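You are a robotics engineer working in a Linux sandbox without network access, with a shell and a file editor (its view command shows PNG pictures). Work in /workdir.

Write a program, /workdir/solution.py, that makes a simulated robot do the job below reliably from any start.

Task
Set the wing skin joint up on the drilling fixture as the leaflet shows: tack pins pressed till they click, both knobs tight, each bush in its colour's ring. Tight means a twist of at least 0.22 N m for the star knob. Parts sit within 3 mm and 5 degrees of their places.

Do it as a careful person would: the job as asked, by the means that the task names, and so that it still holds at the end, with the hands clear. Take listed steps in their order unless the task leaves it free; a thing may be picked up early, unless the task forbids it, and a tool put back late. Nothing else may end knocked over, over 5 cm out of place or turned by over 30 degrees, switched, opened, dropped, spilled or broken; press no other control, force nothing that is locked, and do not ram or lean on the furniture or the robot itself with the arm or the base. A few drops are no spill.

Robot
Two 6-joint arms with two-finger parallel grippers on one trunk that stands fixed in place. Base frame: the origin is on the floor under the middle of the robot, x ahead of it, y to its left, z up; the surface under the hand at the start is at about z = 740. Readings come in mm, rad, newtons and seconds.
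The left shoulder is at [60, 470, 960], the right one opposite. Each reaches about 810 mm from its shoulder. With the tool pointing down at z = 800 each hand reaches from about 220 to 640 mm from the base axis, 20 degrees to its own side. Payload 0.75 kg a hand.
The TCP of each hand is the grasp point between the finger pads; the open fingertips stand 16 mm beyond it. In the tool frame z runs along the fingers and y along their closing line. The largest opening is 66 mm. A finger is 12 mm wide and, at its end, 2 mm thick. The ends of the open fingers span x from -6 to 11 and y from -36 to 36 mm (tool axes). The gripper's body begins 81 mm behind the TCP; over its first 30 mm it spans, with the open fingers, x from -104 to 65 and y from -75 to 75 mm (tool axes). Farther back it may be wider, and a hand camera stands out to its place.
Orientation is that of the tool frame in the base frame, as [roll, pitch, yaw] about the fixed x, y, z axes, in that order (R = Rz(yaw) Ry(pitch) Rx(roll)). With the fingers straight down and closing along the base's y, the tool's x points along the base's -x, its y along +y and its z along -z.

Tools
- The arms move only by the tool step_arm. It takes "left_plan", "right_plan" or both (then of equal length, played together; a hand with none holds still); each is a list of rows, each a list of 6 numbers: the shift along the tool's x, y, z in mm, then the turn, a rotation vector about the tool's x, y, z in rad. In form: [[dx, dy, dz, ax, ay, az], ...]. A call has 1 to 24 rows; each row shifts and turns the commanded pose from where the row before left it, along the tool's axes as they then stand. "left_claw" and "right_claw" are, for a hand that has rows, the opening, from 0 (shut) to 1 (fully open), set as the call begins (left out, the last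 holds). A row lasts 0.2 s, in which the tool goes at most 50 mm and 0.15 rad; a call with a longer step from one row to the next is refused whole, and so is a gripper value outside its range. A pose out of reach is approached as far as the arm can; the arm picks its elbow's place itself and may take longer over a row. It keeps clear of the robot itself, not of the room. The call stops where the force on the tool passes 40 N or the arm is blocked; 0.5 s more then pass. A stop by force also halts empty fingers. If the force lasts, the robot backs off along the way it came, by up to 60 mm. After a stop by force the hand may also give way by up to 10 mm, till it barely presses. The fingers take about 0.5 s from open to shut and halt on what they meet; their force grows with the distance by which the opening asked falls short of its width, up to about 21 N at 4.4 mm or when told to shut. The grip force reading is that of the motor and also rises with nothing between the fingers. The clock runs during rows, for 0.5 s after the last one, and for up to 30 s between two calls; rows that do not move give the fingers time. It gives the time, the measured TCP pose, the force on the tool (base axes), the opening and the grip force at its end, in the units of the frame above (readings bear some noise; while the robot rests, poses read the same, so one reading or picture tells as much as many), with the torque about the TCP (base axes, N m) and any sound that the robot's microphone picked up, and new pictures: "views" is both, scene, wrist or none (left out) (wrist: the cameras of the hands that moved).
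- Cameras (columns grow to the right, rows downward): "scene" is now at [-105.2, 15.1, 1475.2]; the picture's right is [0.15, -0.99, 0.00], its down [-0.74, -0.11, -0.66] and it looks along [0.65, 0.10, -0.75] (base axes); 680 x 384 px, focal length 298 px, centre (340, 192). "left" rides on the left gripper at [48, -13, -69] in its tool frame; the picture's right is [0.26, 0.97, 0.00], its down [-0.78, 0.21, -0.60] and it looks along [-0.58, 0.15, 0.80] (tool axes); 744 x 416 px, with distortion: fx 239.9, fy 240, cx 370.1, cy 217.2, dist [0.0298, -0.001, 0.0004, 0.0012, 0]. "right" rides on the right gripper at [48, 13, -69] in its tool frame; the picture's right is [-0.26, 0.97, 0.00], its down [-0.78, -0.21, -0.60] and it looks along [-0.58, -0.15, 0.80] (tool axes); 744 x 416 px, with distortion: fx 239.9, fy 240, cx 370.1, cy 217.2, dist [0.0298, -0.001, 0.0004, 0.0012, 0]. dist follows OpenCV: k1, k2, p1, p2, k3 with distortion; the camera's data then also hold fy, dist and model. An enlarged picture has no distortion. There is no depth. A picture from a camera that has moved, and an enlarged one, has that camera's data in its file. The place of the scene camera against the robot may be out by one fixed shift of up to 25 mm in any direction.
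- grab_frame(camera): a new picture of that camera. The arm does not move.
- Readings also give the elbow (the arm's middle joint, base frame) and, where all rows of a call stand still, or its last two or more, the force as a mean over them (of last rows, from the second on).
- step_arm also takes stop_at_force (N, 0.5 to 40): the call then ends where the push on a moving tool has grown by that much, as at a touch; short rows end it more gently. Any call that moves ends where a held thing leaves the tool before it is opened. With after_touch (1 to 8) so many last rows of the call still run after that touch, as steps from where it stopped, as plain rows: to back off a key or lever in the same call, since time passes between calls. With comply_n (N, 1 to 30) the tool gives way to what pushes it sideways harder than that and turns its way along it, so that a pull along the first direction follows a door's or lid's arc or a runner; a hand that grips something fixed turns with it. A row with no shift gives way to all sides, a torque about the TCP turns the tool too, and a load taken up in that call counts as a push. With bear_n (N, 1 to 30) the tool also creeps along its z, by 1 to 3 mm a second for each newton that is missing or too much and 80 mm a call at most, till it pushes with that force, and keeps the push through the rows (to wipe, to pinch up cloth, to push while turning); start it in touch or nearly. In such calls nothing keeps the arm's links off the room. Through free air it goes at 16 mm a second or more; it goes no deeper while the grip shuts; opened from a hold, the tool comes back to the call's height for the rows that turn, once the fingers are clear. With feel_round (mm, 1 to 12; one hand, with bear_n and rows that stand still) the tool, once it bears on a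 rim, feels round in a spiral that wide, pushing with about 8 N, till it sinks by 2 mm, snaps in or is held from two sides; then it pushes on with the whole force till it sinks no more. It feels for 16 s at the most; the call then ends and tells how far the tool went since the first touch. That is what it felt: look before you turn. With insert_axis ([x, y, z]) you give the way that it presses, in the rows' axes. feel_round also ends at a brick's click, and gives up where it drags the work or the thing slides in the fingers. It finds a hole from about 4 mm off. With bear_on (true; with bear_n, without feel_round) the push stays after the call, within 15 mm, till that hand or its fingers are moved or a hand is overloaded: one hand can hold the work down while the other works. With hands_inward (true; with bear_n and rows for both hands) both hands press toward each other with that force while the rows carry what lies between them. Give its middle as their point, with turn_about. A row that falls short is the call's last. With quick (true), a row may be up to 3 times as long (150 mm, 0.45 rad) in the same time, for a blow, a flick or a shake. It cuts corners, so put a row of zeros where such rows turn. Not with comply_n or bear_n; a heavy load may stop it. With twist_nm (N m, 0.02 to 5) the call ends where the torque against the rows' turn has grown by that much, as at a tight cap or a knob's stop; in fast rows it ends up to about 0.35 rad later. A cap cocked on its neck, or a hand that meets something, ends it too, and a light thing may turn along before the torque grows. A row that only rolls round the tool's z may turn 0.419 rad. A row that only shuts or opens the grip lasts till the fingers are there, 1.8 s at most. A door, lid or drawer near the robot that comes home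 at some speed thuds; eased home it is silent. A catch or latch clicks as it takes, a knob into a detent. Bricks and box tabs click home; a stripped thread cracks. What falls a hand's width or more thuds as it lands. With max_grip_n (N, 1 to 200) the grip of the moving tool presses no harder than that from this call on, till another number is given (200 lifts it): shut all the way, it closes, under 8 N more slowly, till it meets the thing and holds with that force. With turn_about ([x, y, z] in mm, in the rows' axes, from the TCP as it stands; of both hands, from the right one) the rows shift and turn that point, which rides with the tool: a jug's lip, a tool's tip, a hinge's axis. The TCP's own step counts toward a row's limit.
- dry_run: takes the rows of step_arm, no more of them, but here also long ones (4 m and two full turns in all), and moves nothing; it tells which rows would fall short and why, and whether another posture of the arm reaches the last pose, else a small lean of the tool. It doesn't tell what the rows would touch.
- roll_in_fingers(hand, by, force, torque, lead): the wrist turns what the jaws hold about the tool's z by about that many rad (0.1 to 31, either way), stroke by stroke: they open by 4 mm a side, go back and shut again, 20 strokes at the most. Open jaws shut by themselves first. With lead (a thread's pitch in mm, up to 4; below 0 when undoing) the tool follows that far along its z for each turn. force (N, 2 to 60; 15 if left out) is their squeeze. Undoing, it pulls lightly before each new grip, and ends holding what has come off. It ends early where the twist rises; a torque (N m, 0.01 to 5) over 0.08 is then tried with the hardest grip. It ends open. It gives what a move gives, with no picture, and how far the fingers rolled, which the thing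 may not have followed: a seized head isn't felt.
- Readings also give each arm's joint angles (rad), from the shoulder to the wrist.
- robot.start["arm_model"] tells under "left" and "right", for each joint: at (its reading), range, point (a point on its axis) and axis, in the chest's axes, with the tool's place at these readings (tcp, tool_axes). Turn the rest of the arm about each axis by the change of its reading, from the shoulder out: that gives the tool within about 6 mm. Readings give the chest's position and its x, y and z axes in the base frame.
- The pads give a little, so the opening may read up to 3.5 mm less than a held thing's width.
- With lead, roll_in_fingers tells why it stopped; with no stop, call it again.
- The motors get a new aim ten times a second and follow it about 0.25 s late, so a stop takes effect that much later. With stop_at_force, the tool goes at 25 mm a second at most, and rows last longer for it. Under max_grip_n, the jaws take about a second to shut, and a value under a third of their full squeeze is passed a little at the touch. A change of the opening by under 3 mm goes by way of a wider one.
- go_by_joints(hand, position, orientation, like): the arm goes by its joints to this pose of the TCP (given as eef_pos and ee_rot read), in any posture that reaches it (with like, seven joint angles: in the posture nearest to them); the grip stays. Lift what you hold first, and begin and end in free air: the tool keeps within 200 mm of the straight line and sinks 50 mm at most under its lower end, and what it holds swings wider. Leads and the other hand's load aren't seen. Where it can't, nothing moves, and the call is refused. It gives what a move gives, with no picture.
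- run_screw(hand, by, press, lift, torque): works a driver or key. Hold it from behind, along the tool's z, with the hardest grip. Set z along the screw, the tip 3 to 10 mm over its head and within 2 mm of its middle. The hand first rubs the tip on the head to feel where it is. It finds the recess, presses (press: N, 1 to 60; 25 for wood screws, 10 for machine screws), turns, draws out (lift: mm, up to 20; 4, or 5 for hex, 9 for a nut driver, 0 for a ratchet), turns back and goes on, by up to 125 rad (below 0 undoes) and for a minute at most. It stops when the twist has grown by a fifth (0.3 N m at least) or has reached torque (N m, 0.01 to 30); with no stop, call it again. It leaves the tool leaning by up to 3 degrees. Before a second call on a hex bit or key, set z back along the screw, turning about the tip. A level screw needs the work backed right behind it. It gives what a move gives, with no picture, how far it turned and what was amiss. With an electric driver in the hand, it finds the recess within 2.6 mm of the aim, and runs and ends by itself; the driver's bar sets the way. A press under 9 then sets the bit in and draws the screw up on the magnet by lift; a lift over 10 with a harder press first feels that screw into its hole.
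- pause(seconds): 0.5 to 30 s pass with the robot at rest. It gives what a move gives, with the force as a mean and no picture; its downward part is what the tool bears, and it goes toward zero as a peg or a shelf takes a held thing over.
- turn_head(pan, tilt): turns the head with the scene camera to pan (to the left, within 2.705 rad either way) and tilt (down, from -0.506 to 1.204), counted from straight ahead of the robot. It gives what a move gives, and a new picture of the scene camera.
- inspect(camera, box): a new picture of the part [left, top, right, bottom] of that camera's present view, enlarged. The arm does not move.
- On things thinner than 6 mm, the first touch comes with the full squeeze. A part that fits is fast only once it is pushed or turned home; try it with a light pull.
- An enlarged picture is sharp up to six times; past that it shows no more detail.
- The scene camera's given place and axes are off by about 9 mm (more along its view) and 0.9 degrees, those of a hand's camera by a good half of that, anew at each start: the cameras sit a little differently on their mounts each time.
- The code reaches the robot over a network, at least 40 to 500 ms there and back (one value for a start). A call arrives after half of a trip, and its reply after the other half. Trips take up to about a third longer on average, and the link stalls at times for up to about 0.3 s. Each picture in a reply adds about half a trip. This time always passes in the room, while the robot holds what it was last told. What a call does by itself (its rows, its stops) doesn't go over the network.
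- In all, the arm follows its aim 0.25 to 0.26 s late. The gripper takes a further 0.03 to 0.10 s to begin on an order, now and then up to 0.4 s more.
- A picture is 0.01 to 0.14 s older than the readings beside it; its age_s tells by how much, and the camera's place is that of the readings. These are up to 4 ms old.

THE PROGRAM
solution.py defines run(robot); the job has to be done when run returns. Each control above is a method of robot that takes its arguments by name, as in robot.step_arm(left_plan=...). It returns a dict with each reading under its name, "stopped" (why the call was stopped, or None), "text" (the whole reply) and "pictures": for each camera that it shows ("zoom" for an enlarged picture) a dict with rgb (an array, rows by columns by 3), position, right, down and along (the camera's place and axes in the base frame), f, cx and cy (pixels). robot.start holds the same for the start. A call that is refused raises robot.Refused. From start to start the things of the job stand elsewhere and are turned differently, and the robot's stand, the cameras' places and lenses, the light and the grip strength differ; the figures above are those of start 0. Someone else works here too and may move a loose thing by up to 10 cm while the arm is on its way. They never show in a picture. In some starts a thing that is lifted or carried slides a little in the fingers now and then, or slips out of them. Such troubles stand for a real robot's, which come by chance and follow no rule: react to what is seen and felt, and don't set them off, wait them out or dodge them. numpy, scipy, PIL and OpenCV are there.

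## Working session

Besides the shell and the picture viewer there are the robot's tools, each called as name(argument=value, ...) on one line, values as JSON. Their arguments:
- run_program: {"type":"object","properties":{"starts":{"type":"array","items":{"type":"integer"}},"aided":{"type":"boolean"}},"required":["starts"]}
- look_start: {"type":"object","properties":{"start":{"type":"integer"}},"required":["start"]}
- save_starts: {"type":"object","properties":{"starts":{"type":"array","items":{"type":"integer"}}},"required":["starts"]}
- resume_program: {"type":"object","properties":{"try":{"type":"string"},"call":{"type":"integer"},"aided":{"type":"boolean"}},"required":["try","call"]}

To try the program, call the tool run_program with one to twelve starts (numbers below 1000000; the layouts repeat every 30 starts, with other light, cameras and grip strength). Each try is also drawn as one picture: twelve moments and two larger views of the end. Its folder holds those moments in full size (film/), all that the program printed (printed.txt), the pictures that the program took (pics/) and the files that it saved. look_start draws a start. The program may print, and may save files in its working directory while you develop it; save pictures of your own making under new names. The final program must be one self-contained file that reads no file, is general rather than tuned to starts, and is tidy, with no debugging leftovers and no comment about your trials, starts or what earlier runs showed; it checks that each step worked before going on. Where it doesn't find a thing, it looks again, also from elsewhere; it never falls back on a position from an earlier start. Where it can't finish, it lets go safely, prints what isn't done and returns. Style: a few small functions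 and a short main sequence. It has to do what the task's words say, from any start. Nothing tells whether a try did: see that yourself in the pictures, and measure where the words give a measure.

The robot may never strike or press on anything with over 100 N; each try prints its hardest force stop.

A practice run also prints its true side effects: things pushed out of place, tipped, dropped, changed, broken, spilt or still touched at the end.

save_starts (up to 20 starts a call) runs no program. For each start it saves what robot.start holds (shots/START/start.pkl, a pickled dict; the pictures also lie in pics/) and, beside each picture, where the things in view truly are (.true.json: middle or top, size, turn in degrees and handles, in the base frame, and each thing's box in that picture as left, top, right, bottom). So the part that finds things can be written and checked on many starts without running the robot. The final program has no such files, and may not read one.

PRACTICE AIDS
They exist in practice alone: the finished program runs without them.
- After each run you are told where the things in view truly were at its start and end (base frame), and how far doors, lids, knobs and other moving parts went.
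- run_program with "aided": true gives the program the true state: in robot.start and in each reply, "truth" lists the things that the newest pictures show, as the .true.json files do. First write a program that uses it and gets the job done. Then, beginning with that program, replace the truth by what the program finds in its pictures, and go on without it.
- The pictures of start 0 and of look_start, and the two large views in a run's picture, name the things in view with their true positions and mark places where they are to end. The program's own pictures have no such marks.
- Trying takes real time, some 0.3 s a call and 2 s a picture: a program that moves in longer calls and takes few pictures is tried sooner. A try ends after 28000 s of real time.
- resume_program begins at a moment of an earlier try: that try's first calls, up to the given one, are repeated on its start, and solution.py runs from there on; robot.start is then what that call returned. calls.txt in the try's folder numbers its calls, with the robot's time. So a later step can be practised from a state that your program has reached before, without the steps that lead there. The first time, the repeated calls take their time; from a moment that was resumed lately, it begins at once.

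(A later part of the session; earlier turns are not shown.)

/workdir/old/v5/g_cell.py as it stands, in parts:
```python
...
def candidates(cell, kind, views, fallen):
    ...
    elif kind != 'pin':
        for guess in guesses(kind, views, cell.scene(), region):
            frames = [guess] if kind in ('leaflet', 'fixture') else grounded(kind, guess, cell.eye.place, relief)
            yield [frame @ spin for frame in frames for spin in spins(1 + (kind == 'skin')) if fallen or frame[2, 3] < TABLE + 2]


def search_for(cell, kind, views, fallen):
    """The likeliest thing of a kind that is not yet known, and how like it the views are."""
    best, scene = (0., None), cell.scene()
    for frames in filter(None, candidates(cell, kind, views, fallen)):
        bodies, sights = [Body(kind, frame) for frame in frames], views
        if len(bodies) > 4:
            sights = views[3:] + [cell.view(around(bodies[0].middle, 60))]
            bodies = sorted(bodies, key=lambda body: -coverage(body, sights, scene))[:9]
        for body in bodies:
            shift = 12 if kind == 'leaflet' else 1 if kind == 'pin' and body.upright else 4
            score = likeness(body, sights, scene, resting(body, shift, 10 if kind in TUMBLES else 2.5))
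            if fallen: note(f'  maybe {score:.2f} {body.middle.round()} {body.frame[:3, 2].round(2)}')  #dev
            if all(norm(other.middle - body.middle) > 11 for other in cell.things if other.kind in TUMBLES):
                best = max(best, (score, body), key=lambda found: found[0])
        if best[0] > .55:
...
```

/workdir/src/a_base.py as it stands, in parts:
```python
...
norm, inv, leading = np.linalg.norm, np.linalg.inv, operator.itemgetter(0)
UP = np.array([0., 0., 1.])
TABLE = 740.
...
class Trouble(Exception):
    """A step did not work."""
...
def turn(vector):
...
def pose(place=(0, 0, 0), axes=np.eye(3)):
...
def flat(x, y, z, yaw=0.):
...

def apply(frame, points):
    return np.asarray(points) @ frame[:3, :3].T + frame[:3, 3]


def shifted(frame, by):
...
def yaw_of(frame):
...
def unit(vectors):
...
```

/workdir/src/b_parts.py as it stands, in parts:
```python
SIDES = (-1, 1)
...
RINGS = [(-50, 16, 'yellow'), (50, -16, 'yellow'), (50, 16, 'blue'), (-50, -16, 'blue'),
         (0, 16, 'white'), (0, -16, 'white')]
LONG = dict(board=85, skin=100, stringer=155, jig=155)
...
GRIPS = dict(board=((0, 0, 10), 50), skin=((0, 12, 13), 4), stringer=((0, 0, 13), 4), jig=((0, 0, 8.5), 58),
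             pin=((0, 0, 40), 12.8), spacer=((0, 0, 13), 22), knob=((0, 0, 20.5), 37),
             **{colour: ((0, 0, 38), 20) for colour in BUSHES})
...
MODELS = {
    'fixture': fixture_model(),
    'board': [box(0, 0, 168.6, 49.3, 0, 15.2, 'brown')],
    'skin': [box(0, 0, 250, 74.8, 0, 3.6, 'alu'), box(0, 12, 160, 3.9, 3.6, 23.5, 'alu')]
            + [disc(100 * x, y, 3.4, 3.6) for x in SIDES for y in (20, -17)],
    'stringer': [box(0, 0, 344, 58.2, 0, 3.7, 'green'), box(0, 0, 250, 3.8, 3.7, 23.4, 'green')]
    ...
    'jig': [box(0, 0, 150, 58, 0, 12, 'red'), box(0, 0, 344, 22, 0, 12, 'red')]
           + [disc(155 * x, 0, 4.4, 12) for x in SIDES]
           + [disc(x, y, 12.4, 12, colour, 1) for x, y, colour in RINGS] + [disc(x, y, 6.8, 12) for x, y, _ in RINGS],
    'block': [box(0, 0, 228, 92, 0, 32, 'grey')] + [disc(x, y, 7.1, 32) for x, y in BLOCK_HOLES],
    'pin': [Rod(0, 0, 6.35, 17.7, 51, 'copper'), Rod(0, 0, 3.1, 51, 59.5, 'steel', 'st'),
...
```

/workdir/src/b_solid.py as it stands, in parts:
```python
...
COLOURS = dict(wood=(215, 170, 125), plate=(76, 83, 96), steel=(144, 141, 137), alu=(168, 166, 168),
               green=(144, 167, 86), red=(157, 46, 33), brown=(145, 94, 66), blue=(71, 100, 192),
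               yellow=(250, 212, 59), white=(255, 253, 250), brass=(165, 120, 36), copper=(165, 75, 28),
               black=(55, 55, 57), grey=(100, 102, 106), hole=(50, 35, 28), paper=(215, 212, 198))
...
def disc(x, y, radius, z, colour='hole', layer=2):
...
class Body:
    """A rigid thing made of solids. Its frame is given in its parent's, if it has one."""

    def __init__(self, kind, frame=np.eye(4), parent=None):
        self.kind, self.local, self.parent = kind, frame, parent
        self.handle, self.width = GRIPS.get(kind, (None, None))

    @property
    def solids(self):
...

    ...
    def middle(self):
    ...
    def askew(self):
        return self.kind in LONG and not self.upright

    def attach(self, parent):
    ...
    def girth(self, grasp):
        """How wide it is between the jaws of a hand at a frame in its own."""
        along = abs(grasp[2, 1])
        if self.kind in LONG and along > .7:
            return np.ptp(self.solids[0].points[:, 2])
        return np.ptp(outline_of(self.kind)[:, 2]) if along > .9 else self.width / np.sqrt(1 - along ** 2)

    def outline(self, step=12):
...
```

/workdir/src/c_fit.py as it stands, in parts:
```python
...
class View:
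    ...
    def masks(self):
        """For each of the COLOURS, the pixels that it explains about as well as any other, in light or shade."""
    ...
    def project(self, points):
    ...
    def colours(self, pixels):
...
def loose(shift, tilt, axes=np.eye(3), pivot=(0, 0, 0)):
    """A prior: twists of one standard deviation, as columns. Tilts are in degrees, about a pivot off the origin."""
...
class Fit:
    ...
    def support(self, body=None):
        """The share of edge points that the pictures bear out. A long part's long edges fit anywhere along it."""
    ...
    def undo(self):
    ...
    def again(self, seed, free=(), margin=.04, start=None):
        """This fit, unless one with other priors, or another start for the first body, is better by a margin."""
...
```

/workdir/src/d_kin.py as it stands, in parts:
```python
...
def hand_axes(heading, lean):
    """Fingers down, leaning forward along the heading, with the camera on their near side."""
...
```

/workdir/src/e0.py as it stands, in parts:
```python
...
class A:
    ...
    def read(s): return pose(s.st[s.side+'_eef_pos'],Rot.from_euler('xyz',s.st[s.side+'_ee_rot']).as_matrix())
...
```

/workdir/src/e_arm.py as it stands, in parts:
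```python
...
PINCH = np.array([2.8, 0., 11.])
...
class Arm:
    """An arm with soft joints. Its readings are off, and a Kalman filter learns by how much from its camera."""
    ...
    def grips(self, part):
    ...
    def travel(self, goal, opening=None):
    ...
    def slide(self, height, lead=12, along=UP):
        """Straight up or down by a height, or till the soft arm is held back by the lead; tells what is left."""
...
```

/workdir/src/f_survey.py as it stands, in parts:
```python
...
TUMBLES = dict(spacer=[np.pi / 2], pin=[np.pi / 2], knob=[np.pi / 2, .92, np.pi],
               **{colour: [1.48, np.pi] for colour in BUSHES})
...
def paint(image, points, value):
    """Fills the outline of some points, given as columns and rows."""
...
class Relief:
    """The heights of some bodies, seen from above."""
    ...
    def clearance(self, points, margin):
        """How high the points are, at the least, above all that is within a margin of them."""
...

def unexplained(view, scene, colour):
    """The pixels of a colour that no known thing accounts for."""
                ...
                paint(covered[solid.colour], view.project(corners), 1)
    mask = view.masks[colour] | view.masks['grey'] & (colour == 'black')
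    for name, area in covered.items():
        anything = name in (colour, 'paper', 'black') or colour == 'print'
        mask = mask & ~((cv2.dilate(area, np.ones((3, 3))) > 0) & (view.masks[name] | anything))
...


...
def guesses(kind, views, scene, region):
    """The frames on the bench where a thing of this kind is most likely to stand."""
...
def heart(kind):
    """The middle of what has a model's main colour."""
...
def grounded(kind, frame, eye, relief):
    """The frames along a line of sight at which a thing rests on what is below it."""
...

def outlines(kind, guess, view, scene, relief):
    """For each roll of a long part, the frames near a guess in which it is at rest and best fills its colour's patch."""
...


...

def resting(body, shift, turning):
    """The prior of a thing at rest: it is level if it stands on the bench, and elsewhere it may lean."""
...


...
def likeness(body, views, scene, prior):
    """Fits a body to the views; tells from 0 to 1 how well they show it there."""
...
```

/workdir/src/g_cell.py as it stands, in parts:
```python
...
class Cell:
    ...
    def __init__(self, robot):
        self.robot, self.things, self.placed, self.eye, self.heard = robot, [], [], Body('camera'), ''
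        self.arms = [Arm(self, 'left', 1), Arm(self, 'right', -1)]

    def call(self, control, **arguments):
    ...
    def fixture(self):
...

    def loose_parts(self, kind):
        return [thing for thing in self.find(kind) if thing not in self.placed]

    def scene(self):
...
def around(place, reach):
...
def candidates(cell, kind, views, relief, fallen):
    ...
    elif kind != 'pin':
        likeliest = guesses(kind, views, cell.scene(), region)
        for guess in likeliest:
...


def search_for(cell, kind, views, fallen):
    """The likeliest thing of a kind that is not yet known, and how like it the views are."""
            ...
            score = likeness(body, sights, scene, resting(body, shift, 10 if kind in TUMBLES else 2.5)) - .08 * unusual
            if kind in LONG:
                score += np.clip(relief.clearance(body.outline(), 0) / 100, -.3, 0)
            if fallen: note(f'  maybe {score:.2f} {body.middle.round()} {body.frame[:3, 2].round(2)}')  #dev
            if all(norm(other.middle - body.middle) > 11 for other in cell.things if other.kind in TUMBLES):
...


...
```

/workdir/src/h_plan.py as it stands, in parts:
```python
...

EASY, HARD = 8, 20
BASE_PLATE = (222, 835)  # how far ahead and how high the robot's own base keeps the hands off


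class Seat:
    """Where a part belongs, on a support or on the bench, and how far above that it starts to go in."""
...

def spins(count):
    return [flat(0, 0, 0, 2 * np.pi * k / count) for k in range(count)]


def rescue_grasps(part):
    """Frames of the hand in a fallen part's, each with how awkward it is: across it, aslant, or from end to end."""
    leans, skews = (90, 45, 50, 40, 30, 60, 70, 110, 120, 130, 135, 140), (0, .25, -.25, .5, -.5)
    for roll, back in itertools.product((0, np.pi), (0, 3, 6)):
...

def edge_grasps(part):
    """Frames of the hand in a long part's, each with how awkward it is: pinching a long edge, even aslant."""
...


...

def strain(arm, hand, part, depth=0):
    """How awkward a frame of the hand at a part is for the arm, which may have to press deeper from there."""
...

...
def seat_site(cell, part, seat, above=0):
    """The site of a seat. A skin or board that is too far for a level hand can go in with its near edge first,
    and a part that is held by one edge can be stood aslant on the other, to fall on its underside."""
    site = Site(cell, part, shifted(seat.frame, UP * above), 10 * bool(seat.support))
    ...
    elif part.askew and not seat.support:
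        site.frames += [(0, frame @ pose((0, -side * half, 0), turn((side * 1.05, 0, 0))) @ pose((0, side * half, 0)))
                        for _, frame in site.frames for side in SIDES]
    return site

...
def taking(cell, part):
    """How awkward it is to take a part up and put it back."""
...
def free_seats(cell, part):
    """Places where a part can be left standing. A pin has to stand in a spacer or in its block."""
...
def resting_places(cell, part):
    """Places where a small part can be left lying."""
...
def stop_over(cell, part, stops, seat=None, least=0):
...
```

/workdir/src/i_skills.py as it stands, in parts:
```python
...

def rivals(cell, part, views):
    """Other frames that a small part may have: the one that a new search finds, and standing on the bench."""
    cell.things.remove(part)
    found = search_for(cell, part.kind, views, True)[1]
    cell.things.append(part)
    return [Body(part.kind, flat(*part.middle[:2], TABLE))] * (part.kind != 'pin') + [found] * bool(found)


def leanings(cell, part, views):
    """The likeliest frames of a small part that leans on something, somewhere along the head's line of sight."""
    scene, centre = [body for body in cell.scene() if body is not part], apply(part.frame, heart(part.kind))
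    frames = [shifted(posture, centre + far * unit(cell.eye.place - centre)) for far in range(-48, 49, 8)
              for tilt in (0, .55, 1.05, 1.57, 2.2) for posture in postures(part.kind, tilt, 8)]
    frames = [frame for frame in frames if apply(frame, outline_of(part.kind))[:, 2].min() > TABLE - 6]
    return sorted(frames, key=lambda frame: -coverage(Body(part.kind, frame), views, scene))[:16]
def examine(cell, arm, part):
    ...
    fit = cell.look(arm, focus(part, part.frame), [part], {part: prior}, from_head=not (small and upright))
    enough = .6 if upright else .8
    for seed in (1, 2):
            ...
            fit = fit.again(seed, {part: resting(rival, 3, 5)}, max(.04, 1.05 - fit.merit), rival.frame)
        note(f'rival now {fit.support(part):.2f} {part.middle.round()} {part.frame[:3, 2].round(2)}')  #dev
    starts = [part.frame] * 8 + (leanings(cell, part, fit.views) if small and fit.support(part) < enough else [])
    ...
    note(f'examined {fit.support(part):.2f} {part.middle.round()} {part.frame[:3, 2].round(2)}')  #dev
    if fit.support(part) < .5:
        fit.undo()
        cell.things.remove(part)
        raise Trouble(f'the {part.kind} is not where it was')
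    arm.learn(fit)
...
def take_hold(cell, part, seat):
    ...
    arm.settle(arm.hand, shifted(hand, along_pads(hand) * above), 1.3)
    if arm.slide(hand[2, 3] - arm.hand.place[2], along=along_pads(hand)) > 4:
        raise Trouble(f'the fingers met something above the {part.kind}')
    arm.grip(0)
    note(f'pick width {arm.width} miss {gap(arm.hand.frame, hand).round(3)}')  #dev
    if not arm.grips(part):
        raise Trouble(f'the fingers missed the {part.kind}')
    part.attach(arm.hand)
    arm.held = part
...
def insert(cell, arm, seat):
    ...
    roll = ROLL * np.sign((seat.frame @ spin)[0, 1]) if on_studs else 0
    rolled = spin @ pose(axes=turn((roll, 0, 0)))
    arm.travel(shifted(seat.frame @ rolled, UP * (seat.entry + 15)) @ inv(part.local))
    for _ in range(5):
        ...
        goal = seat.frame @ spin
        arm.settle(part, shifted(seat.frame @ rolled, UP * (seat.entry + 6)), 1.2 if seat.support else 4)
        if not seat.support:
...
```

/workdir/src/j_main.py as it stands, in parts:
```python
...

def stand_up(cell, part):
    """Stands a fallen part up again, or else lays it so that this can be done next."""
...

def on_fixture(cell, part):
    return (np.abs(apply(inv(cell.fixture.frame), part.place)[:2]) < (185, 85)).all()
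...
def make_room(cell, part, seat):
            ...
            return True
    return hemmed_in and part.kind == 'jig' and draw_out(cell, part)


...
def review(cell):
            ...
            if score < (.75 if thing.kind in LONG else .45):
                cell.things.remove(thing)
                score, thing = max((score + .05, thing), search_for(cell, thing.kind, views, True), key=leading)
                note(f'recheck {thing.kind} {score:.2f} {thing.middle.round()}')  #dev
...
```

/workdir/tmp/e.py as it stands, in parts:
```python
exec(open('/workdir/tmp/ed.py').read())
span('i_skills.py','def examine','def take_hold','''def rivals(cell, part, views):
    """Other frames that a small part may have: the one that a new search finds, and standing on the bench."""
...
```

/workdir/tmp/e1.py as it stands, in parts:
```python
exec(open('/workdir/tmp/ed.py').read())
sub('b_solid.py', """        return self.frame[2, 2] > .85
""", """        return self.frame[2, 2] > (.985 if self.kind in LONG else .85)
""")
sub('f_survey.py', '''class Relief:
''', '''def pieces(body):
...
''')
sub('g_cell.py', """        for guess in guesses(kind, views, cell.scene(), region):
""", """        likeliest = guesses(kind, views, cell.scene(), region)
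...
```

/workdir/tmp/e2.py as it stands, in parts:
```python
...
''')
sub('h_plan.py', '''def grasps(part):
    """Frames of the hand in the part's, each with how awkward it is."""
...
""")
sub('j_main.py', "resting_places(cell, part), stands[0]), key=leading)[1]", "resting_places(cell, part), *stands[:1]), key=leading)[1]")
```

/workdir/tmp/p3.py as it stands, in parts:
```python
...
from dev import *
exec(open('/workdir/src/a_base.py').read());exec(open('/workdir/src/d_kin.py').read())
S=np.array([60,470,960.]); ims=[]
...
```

```bash
cd /workdir; awk '$1>=209 && $1<=266' runs/044_start44/out.txt | grep -E "settle|pick|text|in hand|stopped" | cut -c1-170 | head -36; echo; awk '$1>=505 && $1<=550' runs/044_start45/out.txt | grep -E "settle|pick|text|in hand|stopped|look|again" | cut -c1-170 | head -40; awk '$1>=526 && $1<=543' runs/044_start36/out.txt | grep -E "settle|pick|text|in hand|stopped|look|again" | cut -c1-170; ls runs/044_start45/dbg/05*.jpg; python tmp/m.py tmp/a.png 1 330 runs/044_start45/dbg/0505.jpg runs/044_start45/dbg/0523.jpg runs/044_start45/dbg/0563.jpg runs/044_start36/dbg/0526.jpg
```

```text
 209    523   399 settle palm off 6.07 miss [ 4.2 -4.4 -3.1] [-21.  -9.   1.]
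 210    528   401 settle palm off 5.60 miss [ 3.6 -4.3  2.6] [-5. -8. -4.]
 211    532   403 settle palm off 6.17 miss [ 4.9 -3.8 -0.9] [-7. -5. -8.]
 212    536   405 settle palm off 6.44 miss [ 3.9 -5.1  3.2] [ -3.  -6. -11.]
 213    540   406 settle palm off 7.25 miss [ 4.4 -5.7  3.6] [ -9.  -6. -12.]
 214    544   408 settle palm off 5.82 miss [ 4.2 -4.  -5.5] [  2.   1. -21.]
 215    548   410 settle palm off 7.07 miss [ 4.3 -5.6  0.4] [ -4.   0. -20.]
 216    552   411 settle palm off 7.22 miss [ 3.8 -6.1 -2.2] [ -3.  -7. -23.]
 228    582   433 settle palm off 5.59 miss [ 4.9 -2.6 -4.3] [-9. -9.  1.]
 229    587   435 settle palm off 6.02 miss [ 3.2 -5.1  0.9] [-13.  -4.  -2.]
 230    591   436 settle palm off 7.22 miss [ 5.  -5.2  0.6] [-13. -10. -11.]
 231    595   438 settle palm off 8.70 miss [ 6.2 -6.1  3.6] [-16. -13. -14.]
 232    599   439 settle palm off 7.84 miss [ 5.  -6.  -2.8] [-10. -12. -18.]
 233    603   441 settle palm off 9.94 miss [ 6.2 -7.8  4.8] [-12. -12. -24.]
 234    607   442 settle palm off 9.02 miss [ 6.1 -6.7 -4.4] [-10. -12. -30.]
 235    611   444 settle palm off 9.90 miss [ 6.2 -7.7 -1.1] [-11. -10. -37.]
 248    643   464 settle palm off 4.14 miss [-0.2  4.1 -4.7] [-12.  -5.   9.]
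 249    648   465 settle palm off 1.41 miss [ 1.4 -0.   0.8] [-16. -12.  10.]
 253    655   469 pick width 3.3 miss [ 1.56   3.328 -0.548 -0.028 -0.017  0.009]
 260    675   483 in hand [ 0.7    0.449 -1.351 -0.02   0.017  0.025] hand [-0.378  0.118 -0.933  0.001  0.004 -0.001]
 260    675   483 settle skin off 3.09 miss [ 2.9  0.5 -4.6] [23.  5.  4.]

 505   1187   950 look jig 0.51/195 |x| 5.2
 505   1187   953 settle palm off 7.76 miss [ 7.5  2.  -5.9] [ 14. -25. -15.]
 506   1194   956 settle palm off 0.72 miss [-0.7 -0.2 -1.4] [ 14.  -6. -20.]
 511   1208   981 pick width 24.5 miss [15.072 -8.331 -2.449  0.017 -0.021 -0.037]
 523   1239  1017 look jig 0.47/245 |x| 3.4
 523   1239  1019 settle palm off 4.32 miss [-4.3 -0.6 -7.1] [ 35. -68.  36.]
 524   1246  1023 settle palm off 0.38 miss [0.3 0.2 0.1] [  9. -12.  26.]
 528   1253  1034 pick width 13.5 miss [ 1.446  3.373 -4.136  0.014  0.005  0.037]
 535   1266  1052 look jig 0.37/319 fixture 0.92/217 skin 0.96/52 |x| 6.9
 535   1266  1053 again 0.30289256198347103
 535   1266  1054 again 0.30289256198347103
 535   1266  1054 again 0.30289256198347103
 535   1266  1055 again 0.30289256198347103
 535   1266  1055 again 0.42155172413793107
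 535   1266  1056 again 0.42155172413793107
 535   1266  1056 again 0.42155172413793107
 535   1266  1056 settle jig off 4.01 miss [ 0.1 -3.9 -4.5] [-21.   3.  -5.]
 536   1275  1064 settle jig off 1.90 miss [-1.3  1.2 -0.7] [ 3. 11. -1.]
 546   1290  1082 look jig 0.29/149 fixture 0.78/31 skin 1.00/29 |x| 1.6
 550   1299  1092 look jig 0.28/510 |x| 3.4
 526   1292  1056 look jig 0.92/231 |x| 1.1
 526   1292  1056 settle palm off 4.97 miss [ 5.  -0.2 -8. ] [-7. -8. -6.]
 527   1296  1059 settle palm off 1.44 miss [ 1.4 -0.2  0.3] [ -6. -11.  -9.]
 530   1301  1065 pick width 14.7 miss [ 3.993  2.192 -0.56   0.007 -0.012  0.   ]
 536   1313  1084 look jig 0.95/859 fixture 0.91/221 skin 0.94/107 |x| 2.6
 536   1313  1084 in hand [-0.675  0.09   2.023 -0.001 -0.024  0.001] hand [-0.312 -0.074 -0.674  0.001 -0.004 -0.001]
 536   1313  1084 settle jig off 4.56 miss [ 0.8  2.4 -1.8] [-7.  6. 19.]
 537   1318  1089 settle jig off 1.18 miss [-0.1 -0.7 -0.9] [-5. 10. -6.]
 543   1326  1099 look jig 0.98/420 fixture 0.80/55 skin 0.91/71 stringer 1.00/23 |x| 2.1
runs/044_start45/dbg/0505.jpg
runs/044_start45/dbg/0523.jpg
runs/044_start45/dbg/0535.jpg
runs/044_start45/dbg/0546.jpg
runs/044_start45/dbg/0550.jpg
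runs/044_start45/dbg/0563.jpg
```

View /workdir/tmp/a.png

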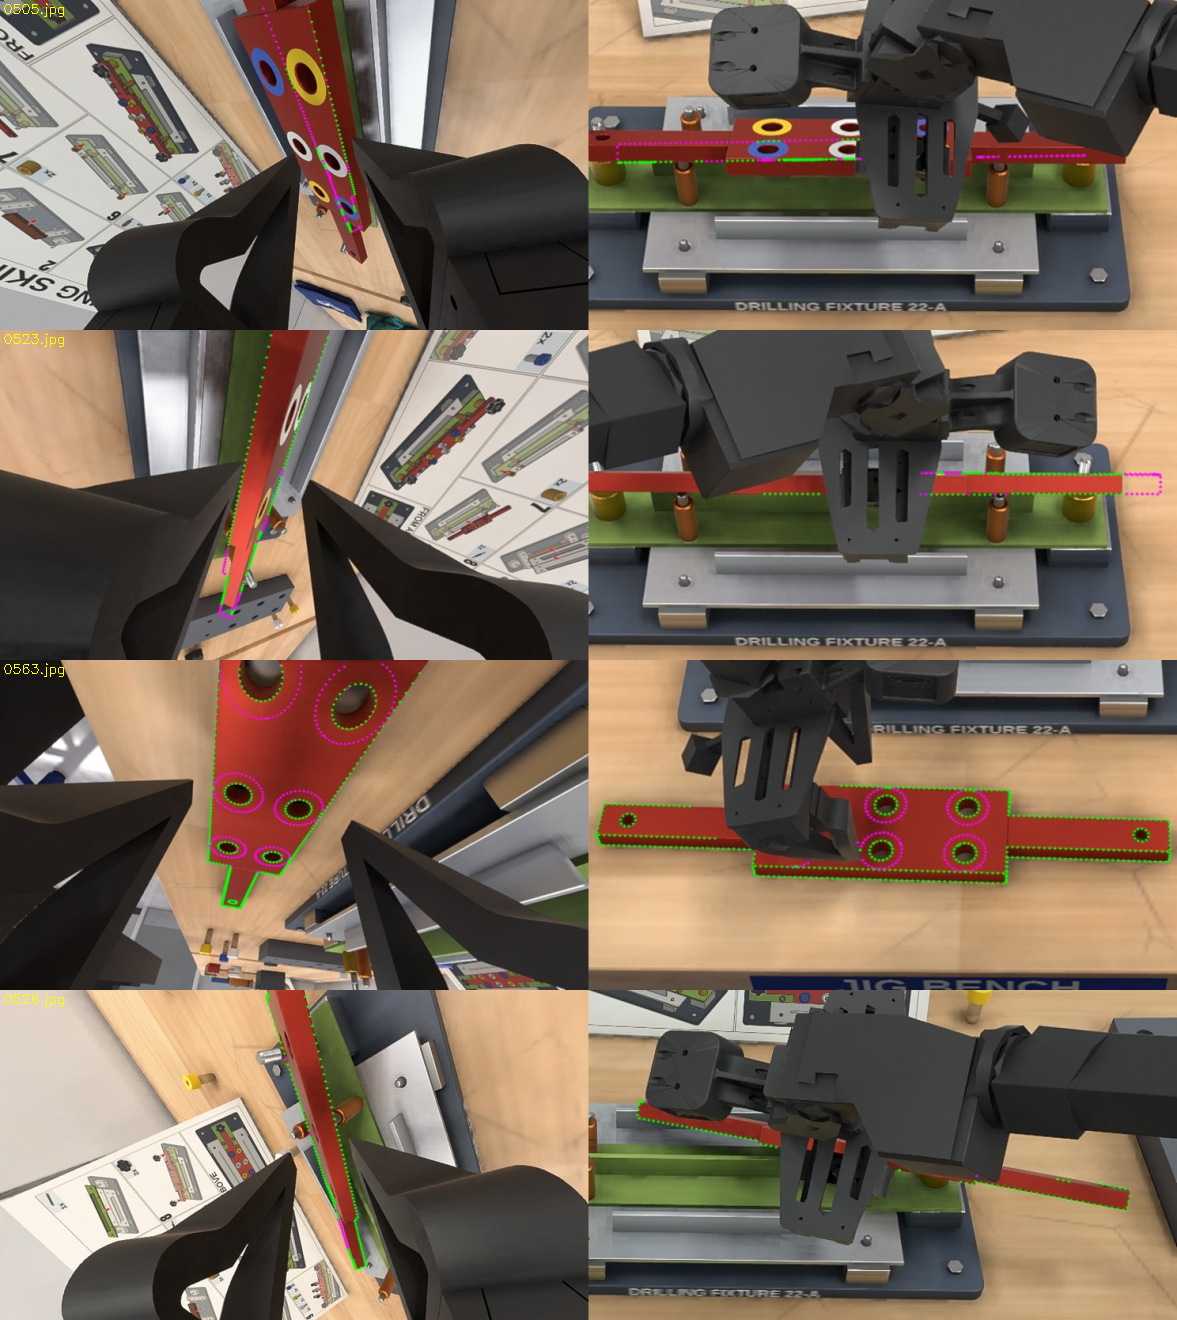

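```bash
cd /workdir; cat tmp/ed.py; cat > tmp/e4.py <<'EOF'
exec(open('/workdir/tmp/ed.py').read())
# models
sub('b_parts.py', """           + [disc(155 * x, 0, 4.4, 12) for x in SIDES]
           + [disc(x, y, 12.4, 12, colour, 1) for x, y, colour in RINGS] + [disc(x, y, 6.8, 12) for x, y, _ in RINGS],
""", """           + [disc(155 * x, 0, 4.4, z) for x in SIDES for z in (12, 0)]
           + [disc(x, y, 12.4, 12, colour, 1) for x, y, colour in RINGS]
           + [disc(x, y, 6.8, z) for x, y, _ in RINGS for z in (12, 0)],
""")
sub('b_solid.py', """        self.handle, self.width = GRIPS.get(kind, (None, None))
""", """        self.handle, self.width = GRIPS.get(kind, (None, None))
""")
sub('b_solid.py', '''if it has one."""

''', '''if it has one."""
    lodged = False

''')
sub('b_solid.py', "        return self.kind in LONG and not self.upright\n", "        return self.kind in LONG and (self.lodged or not self.upright)\n")
sub('b_solid.py', """        along = abs(grasp[2, 1])
        if self.kind in LONG and along > .7:
            return np.ptp(self.solids[0].points[:, 2])
""", """        _, across, along = np.abs(grasp[:3, 1])
        if self.kind in LONG:
            thickness = np.ptp(self.solids[0].points[:, 2])
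            return thickness if along > .7 else self.width * across + thickness * along
""")
sub('a_base.py', "\n\ndef apply(", "\n\ndef rolled(angle, pivot=(0, 0, 0)):\n    \"\"\"A turn about the line along x through a pivot.\"\"\"\n    return pose(pivot, turn((angle, 0, 0))) @ pose(np.negative(pivot))\n\n\ndef apply(")
# search
span('f_survey.py', "def unexplained(", "    mask = view.masks[colour] |", '''def painted(view, scene):
    """For each of the COLOURS, the pixels in line with a known solid that has it."""
    covered = {name: np.zeros(view.size[::-1], np.uint8) for name in COLOURS}
    for body in scene:
        for solid in body.solids:
            corners = apply(body.frame, solid.points)
            if ((corners - view.camera.place) @ view.camera.frame[:3, 2] > 5).all():
                paint(covered[solid.colour], view.project(corners), 1)
    return covered


def unexplained(view, scene, colour):
    """The pixels of a colour that no known thing accounts for."""
''')
sub('f_survey.py', "    for name, area in covered.items():\n", "    for name, area in painted(view, scene).items():\n")
span('f_survey.py', "def outlines(", "def resting(", '''def patch_of(kind, view, scene):
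    """For each pixel 1 if it speaks for an unknown part of a kind, -1 if against, and 0 if it cannot tell."""
    doubtful = np.any([view.masks[solid.colour] for solid in MODELS[kind]] + [painted(view, scene)['black']], axis=0)
    return cv2.GaussianBlur(unexplained(view, scene, MODELS[kind][0].colour) - ~doubtful, (0, 0), 2)


def fillings(kind, guess, patches, relief):
    """For each roll of a long part, the frames near a guess in which it is at rest and best fills the views' patches."""
    random, eye = np.random.default_rng(0), next(iter(patches)).camera.place
    points = np.concatenate([random.permuted(np.linspace(solid.points.min(0), solid.points.max(0), 70), axis=0)
                             for solid in MODELS[kind][:2]])
    points, centre, sight = points - points.mean(0), points.mean(0), unit(eye - guess[:3, 3])
    rolls = np.arange(-4, 5) if kind == 'board' else np.arange(-8, 10)
    for roll, slope in itertools.product(rolls * np.pi / 9, (-.2, .2)):
        trials = random.normal((0, 0, 0, slope, yaw_of(guess)), (25, 25, 25, .15, .25), (300, 5))
        for _ in range(9):
            axes = Rotation.from_euler('xyz', np.c_[np.full(len(trials), roll), trials[:, 3:]]).as_matrix()
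            places = guess[:3, 3] + trials[:, :3] @ [(1, 0, 0), (0, 1, 0), sight]
            cloud = points @ axes.transpose(0, 2, 1) + places[:, None]
            filled = np.mean([cv2.remap(patch, view.project(cloud).astype(np.float32), None, cv2.INTER_LINEAR)
                              for view, patch in patches.items()], axis=(0, 2))
            room = relief.clearance(cloud[:, :, None], 0)
            scores = (np.maximum(filled, 0) * norm(np.cross(axes[:, :, 0], sight), axis=1) + np.minimum(filled, 0)
                      + np.clip(room, -20, 0).mean(1) / 8 - np.maximum(room.min(1) - 3, 0) / 80 - places[:, 2] / 1500)
            best = trials[np.argsort(-scores)[:20]]
            trials = random.multivariate_normal(best.mean(0), 1.5 * np.cov(best.T), 130)
        yield pose(places[scores.argmax()], axes[scores.argmax()]) @ pose(-centre)


def overlap(body, patches):
    """The share of the views' patches that a body takes in, less what it takes in of other colours."""
    return np.mean([(patch * painted(view, [body])[body.solids[0].colour]).sum() / (patch.clip(0).sum() + 2000)
                    for view, patch in patches.items()])


def adrift(body, eye):
    """The prior of a long part that lies askew and has been seen from one place only."""
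    return np.c_[loose(2, (4.5, 2, 2), body.frame[:3, :3], body.middle - body.place),
                 np.r_[8 * unit(eye - body.middle), 0, 0, 0]]


def askew_frame(kind, guesses, views, scene, relief):
    """The likeliest frame near some guesses of a long part that has come to rest in any roll and slope."""
    patches = {view: patch_of(kind, view, scene) for view in views}
    bodies = [Body(kind, frame) for guess in guesses for spin in spins(1 + (kind == 'skin'))
              for frame in fillings(kind, guess @ spin, patches, relief)]
    ranked = []
    for body in sorted(bodies, key=lambda body: -overlap(body, patches))[:24]:
        for scale in (2, 1):
            score = likeness(body, views, scene, adrift(body, views[0].camera.place) * scale)
        note(f'  askew {score:.2f} {overlap(body, patches):.2f} {body.middle.round()} {body.frame[:3, 2].round(2)} {body.frame[:3, 0].round(2)}')  #dev
        ranked.append((score * overlap(body, patches), body.frame))
    return max(ranked, key=leading)[1]


''')
sub('h_plan.py', '''def spins(count):
    return [flat(0, 0, 0, 2 * np.pi * k / count) for k in range(count)]


''', '')
sub('a_base.py', "\n\ndef apply(", "\n\ndef spins(count):\n    return [flat(0, 0, 0, 2 * np.pi * k / count) for k in range(count)]\n\n\ndef apply(")
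sub('g_cell.py', """        self.arms = [Arm(self, 'left', 1), Arm(self, 'right', -1)]
""", """        self.arms, self.last_seen = [Arm(self, 'left', 1), Arm(self, 'right', -1)], {}
""")
sub('g_cell.py', """    def loose_parts(self, kind):
""", """    def lose(self, thing):
        self.things.remove(thing)
        self.last_seen[thing.kind] = flat(*thing.middle[:2], TABLE + 40, yaw_of(thing.frame))

    def loose_parts(self, kind):
""")
span('g_cell.py', "        likeliest = guesses(", "def search_for(", '''        for guess in guesses(kind, views, cell.scene(), region):
            raised = grounded(kind, guess, cell.eye.place, relief) if fallen and kind in GRIPS else []
            frames = [guess] + [frame for frame in raised if frame[2, 3] > TABLE + 2]
            frames += [frame @ rolled(np.pi, heart(kind)) for frame in frames if fallen and kind == 'jig']
            yield [frame @ spin for frame in frames for spin in spins(1 + (kind == 'skin'))]
    if fallen and kind in LONG and kind in cell.last_seen:
        yield [near_last_seen(cell, kind, [view for view in views if view.camera is not cell.eye], relief)]


def near_last_seen(cell, kind, close_views, relief):
    """The likeliest frame of a long part that has fallen on other things, not far from where it was last seen."""
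    last = cell.last_seen[kind]
    views = [cell.view(around(last[:3, 3], LONG[kind] + 90))] + close_views
    found = guesses(kind, views, cell.scene(), last[:2, 3] + np.outer(SIDES, (170, 170)))
    found = [shifted(guess, 45 * unit(cell.eye.place - guess[:3, 3])) for guess in found[:1]]
    return askew_frame(kind, found + [last], views, cell.scene(), relief)


''')
sub('g_cell.py', """            if kind in LONG:
                score += np.clip(relief.clearance(body.outline(), 0) / 100, -.3, 0)
""", """            if kind in LONG:
                score += np.clip(relief.clearance(body.outline(), 0) / 100, -.3 if body.upright else -.05, 0)
""")
sub('j_main.py', """        if not arm.grips(part):
            cell.things.remove(part)
""", """        if not arm.grips(part):
            cell.lose(part)
""")
sub('j_main.py', "                cell.things.remove(thing)\n", "                cell.lose(thing)\n")
# grasps
span('h_plan.py', "def edge_grasps(", "def strain(", '''def plate_grasps(part):
    """Frames of the hand in a long part's that lies askew, each with how awkward it is: as usual, pinching a long
    edge, or from below; off its middle and aslant if need be."""
    (_, y, z), (_, half, thickness) = part.handle, part.solids[0].points.max(0)
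    spots = [(0, y, z)] + [(-side * np.pi / 2, side * (half - 9), thickness / 2) for side in SIDES]
    spots += [(np.pi, 0, thickness - z)] * (part.kind == 'jig')
    offsets = (0, -20, 20, -45, 45) + (-68, 68) * (part.kind == 'board')
    for (roll, y, z), slant in itertools.product(spots, (0, -.25, .25, -.5, .5)):
        deeper = np.cos(roll) * np.sin(abs(slant)) * (half if part.width > THIN else -5)
        for heading, x, lean in itertools.product(headings(part), offsets, (0, -.3, .25, .5, .75)):
            hand = pose((x, y, z - deeper), turn((roll + slant, 0, 0)) @ hand_axes(heading, lean)) @ pose(-PINCH)
            yield (lean / .5) ** 2 + (x / 10) ** 2 + (slant / .1) ** 2, hand


def squared(part, grasp):
    """A grasp as it is once the jaws have turned a thin plate that they pinch aslant."""
    if not part.askew or part.girth(grasp) > THIN:
        return grasp
    slant = (np.arctan2(grasp[2, 1], grasp[1, 1]) + np.pi / 4) % (np.pi / 2) - np.pi / 4
    return rolled(-slant, apply(grasp, PINCH)) @ grasp


def headings(part):
    return (0, np.pi) if part.kind == 'skin' else (0,)


def grasps(part):
    """Frames of the hand in the part's, each with how awkward it is."""
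    if part.askew or not part.upright:
        yield from plate_grasps(part) if part.askew else rescue_grasps(part)
        return
    for heading in headings(part):
        for back in (0, 15, 30, 45) if part.kind == 'skin' else (0, 15) if part.kind in LONG else (0,):
            for lean in np.radians(np.arange(0, 56 if part.kind in LONG else 66, 5)):
                place = np.add(part.handle, (-back * np.cos(heading), 0, 0))
                yield (lean / .5) ** 2 + (back / 10) ** 2, pose(place, hand_axes(heading, lean)) @ pose(-PINCH)


''')
sub('h_plan.py', "EASY, HARD = 8, 20\n", "EASY, HARD = 8, 20\nTHIN = 18\n")
span('h_plan.py', "        site.frames += [(0, frame @ pose((0, -side * half, 0)", "    return site", '''        site.frames += [(5 * roll, frame @ rolled(side * roll * np.sign(frame[2, 2]), (0, -side * half, 0)))
                        for _, frame in site.frames for roll in (.25, .5, 1.05) for side in SIDES]
''')
sub('h_plan.py', "    and a part that is held by one edge can be stood aslant on the other, to fall on its underside.", "    and a part that is held by an edge or aslant can be stood on one edge, to fall flat from there.")
# skills
span('i_skills.py', "def rivals(", "def leanings(", '''def rivals(cell, part, views):
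    """Other frames that a part may have: the one that a new search finds, and for a small one standing on the bench."""
    cell.things.remove(part)
    if part.kind in LONG:
        relief = Relief(cell.things, cell=2.)
        found = [Body(part.kind, askew_frame(part.kind, [part.frame], views[::-1], cell.scene(), relief))]
    else:
        found = [Body(part.kind, flat(*part.middle[:2], TABLE))] * (part.kind != 'pin')
        found += filter(None, search_for(cell, part.kind, views[:1], True)[1:])
    cell.things.append(part)
    return found


''')
span('i_skills.py', "    enough = .6 if upright else .8", "        note(f'rival now", '''    enough = .6 if small and upright else .8
    for seed in (1, 2):
        if fit.support(part) < enough:
            fit = fit.again(seed, {part: resting(part, 3, 10 if small else 2)})
    if fit.support(part) < enough:
        for rival, seed in itertools.product(rivals(cell, part, fit.views), (0, 1)):
            margin = max(.04, 1.05 - fit.merit) if small else max(.15, 1.5 - fit.merit)
            fit = fit.again(seed, {part: resting(rival, 3, 5 if small else 1)}, margin, rival.frame)
''')
sub('i_skills.py', """    if fit.support(part) < .5:
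        fit.undo()
        cell.things.remove(part)
""", """    if fit.support(part) < (.65 if part.askew else .5):
        fit.undo()
        cell.lose(part)
""")
sub('i_skills.py', """    if arm.slide(hand[2, 3] - arm.hand.place[2], along=along_pads(hand)) > 4:
""", """    height = arm.hand.place[2] - hand[2, 3]
    if arm.slide(-height, along=UP + (along_pads(hand) - UP) * above / height) > 4:
""")
sub('i_skills.py', "    rolled = spin @ pose(axes=turn((roll, 0, 0)))\n", "    tipped = spin @ rolled(roll)\n")
sub('i_skills.py', "arm.travel(shifted(seat.frame @ rolled, UP", "arm.travel(shifted(seat.frame @ tipped, UP")
sub('i_skills.py', "shifted(seat.frame @ rolled, UP * (seat.entry + 6)), 1.2 if seat.support else 4)", "shifted(seat.frame @ tipped, UP * (seat.entry + 6)), 1.2 if seat.entry else 4)")
# job
span('j_main.py', "def stand_up(", "def on_fixture(", '''def prop_up(cell, jig):
    """Lays a jig that is upside down on the near skin's rib, where it tips so that one edge can be pinched."""
    side = -np.sign(cell.fixture.frame[0, 1])
    level = flat(0, 43 * side, 63.5) @ rolled(np.pi)
    carry(cell, jig, Seat('jig', None, cell.fixture.frame @ level, 26))
    jig.frame = cell.fixture.frame @ rolled(.44 * side, (0, 48 * side, 51.5)) @ level


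def stand_up(cell, part):
    """Stands a fallen part up again, or else lays it so that this can be done next."""
    stands = free_seats(cell, part)[:12]
    cost, stop = stop_over(cell, part, stands)
    if cost > 3 * EASY and part.kind in TUMBLES:
        stop = min((cost, stop), stop_over(cell, part, resting_places(cell, part), *stands[:1]), key=leading)[1]
    if stop:
        carry(cell, part, stop)
    elif part.kind == 'jig' and part.frame[2, 2] < -.7:
        prop_up(cell, part)
    else:
        raise Trouble(f'the fallen {part.kind} cannot be grasped')


def dislodge(cell, part):
    """Takes a long part from where it has lodged, by any grasp, to a clear place."""
    part.lodged = True
    try:
        stand_up(cell, part)
    finally:
        part.lodged = False
    return True


''')
sub('j_main.py', """    return hemmed_in and part.kind == 'jig' and draw_out(cell, part)
""", """    if hemmed_in and part.kind == 'jig' and part.place[2] < TABLE + 2:
        return draw_out(cell, part)
    return part.kind in LONG and taking(cell, part) == np.inf and dislodge(cell, part)
""")
EOF
python tmp/e4.py && python build.py && cat tmp/t2.py && grep -n "patches\|headings\|guesses" src/f_survey.py src/g_cell.py | cut -c1-140
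```

```text
def sub(f,a,b,n=1):
    s=open('/workdir/src/'+f).read(); assert s.count(a)>=1,(f,a); open('/workdir/src/'+f,'w').write(s.replace(a,b) if n==0 else s.replace(a,b,n))
def span(f,a,b,new):
    s=open('/workdir/src/'+f).read(); i=s.index(a); j=s.index(b,i+1) if b else len(s); open('/workdir/src/'+f,'w').write(s[:i]+new+s[j:])
exec(open('/workdir/tmp/base.py').read())
show=lambda f:0
for run,n in [a.split(':') for a in sys.argv[1:]]:
    cell,views,bodies,free=snap(run if '_' in run else '036_start'+run,int(n)); part=bodies[0]; arm=next(a for a in cell.arms if a.hand in free)
    cell.look=lambda arm,points,bodies,free=(),from_head=False: Fit(views,bodies,cell.scene(),{arm.hand:arm.prior(),**dict(free)})
    cell.view=lambda *a: views[0]
    out=[]; note=lambda t: out.append(t) if 'maybe' not in t else 0
    arm.learn=lambda fit: out.append(f'OK {fit.support(part):.2f}')
    t=time.time(); m=part.middle
    try: examine(cell,arm,part)
    except Trouble as e: out.append(f'!! {e}')
    print(run,n,part.kind,m.round(),'->',part.middle.round(),part.frame[:3,2].round(2),*out,f'{time.time()-t:.0f}s')
src/f_survey.py:104:def guesses(kind, views, scene, region):
src/f_survey.py:125:def patches(kind, views, scene, region):
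src/f_survey.py:126:    """Places in line with the largest unexplained patches of a small part's colour, each with its camera's place."""
src/f_survey.py:146:    """Frames of a small part tipped over by a tilt, in all headings, with its heart at the origin."""
src/f_survey.py:147:    headings = np.arange(count) * 2 * np.pi / count if np.sin(tilt) > .5 else (0, .35, .7) if kind == 'knob' else (0,)
src/f_survey.py:149:            for heading in headings]
src/f_survey.py:167:def fillings(kind, guess, patches, relief):
src/f_survey.py:168:    """For each roll of a long part, the frames near a guess in which it is at rest and best fills the views' patches.""
src/f_survey.py:169:    random, eye = np.random.default_rng(0), next(iter(patches)).camera.place
src/f_survey.py:181:                              for view, patch in patches.items()], axis=(0, 2))
src/f_survey.py:190:def overlap(body, patches):
src/f_survey.py:191:    """The share of the views' patches that a body takes in, less what it takes in of other colours."""
src/f_survey.py:193:                    for view, patch in patches.items()])
src/f_survey.py:202:def askew_frame(kind, guesses, views, scene, relief):
src/f_survey.py:203:    """The likeliest frame near some guesses of a long part that has come to rest in any roll and slope."""
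src/f_survey.py:204:    patches = {view: patch_of(kind, view, scene) for view in views}
src/f_survey.py:205:    bodies = [Body(kind, frame) for guess in guesses for spin in spins(1 + (kind == 'skin'))
src/f_survey.py:206:              for frame in fillings(kind, guess @ spin, patches, relief)]
src/f_survey.py:208:    for body in sorted(bodies, key=lambda body: -overlap(body, patches))[:24]:
src/f_survey.py:211:        note(f'  askew {score:.2f} {overlap(body, patches):.2f} {body.middle.round()} {body.frame[:3, 2].round(2)} {body
src/f_survey.py:212:        ranked.append((score * overlap(body, patches), body.frame))
src/g_cell.py:79:        for place, eye in patches(kind, views, cell.scene(), region):
src/g_cell.py:83:        for guess in guesses(kind, views, cell.scene(), region):
src/g_cell.py:96:    found = guesses(kind, views, cell.scene(), last[:2, 3] + np.outer(SIDES, (170, 170)))
```

```bash
cd /workdir && ls && ls src tmp old && wc -l src/*.py && ls runs | tail -20
```

```text
build.py
dev.json
dev.py
mont.py
old
pics
runs
shots
solution.py
src
start0
tmp
old:
v1
v2
v3
v4
v5
v6
v7
v8
v9

src:
a_base.py
b_parts.py
b_solid.py
c_fit.py
d_kin.py
e0.py
e1.py
e2.py
e3.py
e_arm.py
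f_survey.py
g_cell.py
h_plan.py
i_skills.py
j_main.py
log.py
z_dev.py

tmp:
G.pkl
a.jpg
a.png
ak.py
b.png
ba.py
base.py
c.png
c_11right.jpg
c_33left.jpg
c_44left.jpg
cal.py
cal2.py
col.py
dim2.py
dims.py
dr.py
dr2.py
e.py
e1.py
e2.py
e3.py
e4.py
ed.py
edge.py
ff.py
fing.py
geo.py
ims.pkl
k1.py
k2.py
ke.py
ke2.py
kk.py
layout0.pkl
layout1.pkl
layout10.pkl
layout11.pkl
layout12.pkl
layout13.pkl
layout16.pkl
layout2.pkl
layout3.pkl
layout4.pkl
layout5.pkl
layout6.pkl
layout7.pkl
layout8.pkl
layout9.pkl
leaf.py
lg.py
m.py
o.jpg
o.sh
o1.txt
o2.txt
p3.py
p4.py
p5.py
p6.py
pl.py
pl2.py
pl3.py
r1.txt
r2.txt
rings.py
rv.py
s.sh
scenefits.pkl
st.py
stat.py
sum.sh
sv.py
sv1.png
sv1.py
sv10.png
sv2.png
sv2.py
sv3.png
sv3.py
sv4.png
sv5.png
sv6.png
sv7.png
sv8.png
sv9.png
t.py
t1.py
t2.py
t3.py
tq.py
tq2.py
tw.py
wr.pkl
wr.py
x.py
x1.py
x2.py
x3.py
x4.py
x5.py
x6.py
x7.py
x8.py
xh.py
    82 src/a_base.py
    66 src/b_parts.py
   152 src/b_solid.py
   249 src/c_fit.py
    42 src/d_kin.py
    22 src/e0.py
    31 src/e1.py
    33 src/e2.py
    26 src/e3.py
   215 src/e_arm.py
   235 src/f_survey.py
   217 src/g_cell.py
   213 src/h_plan.py
   381 src/i_skills.py
   238 src/j_main.py
    18 src/log.py
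   124 src/z_dev.py
  2344 total
039_start15
039_start8
039_start9
040_start12
040_start17
040_start18
040_start19
041_start12
041_start33
041_start34
041_start40
042_start35
042_start36
042_start37
042_start41
043_start36
044_start36
044_start43
044_start44
044_start45
```

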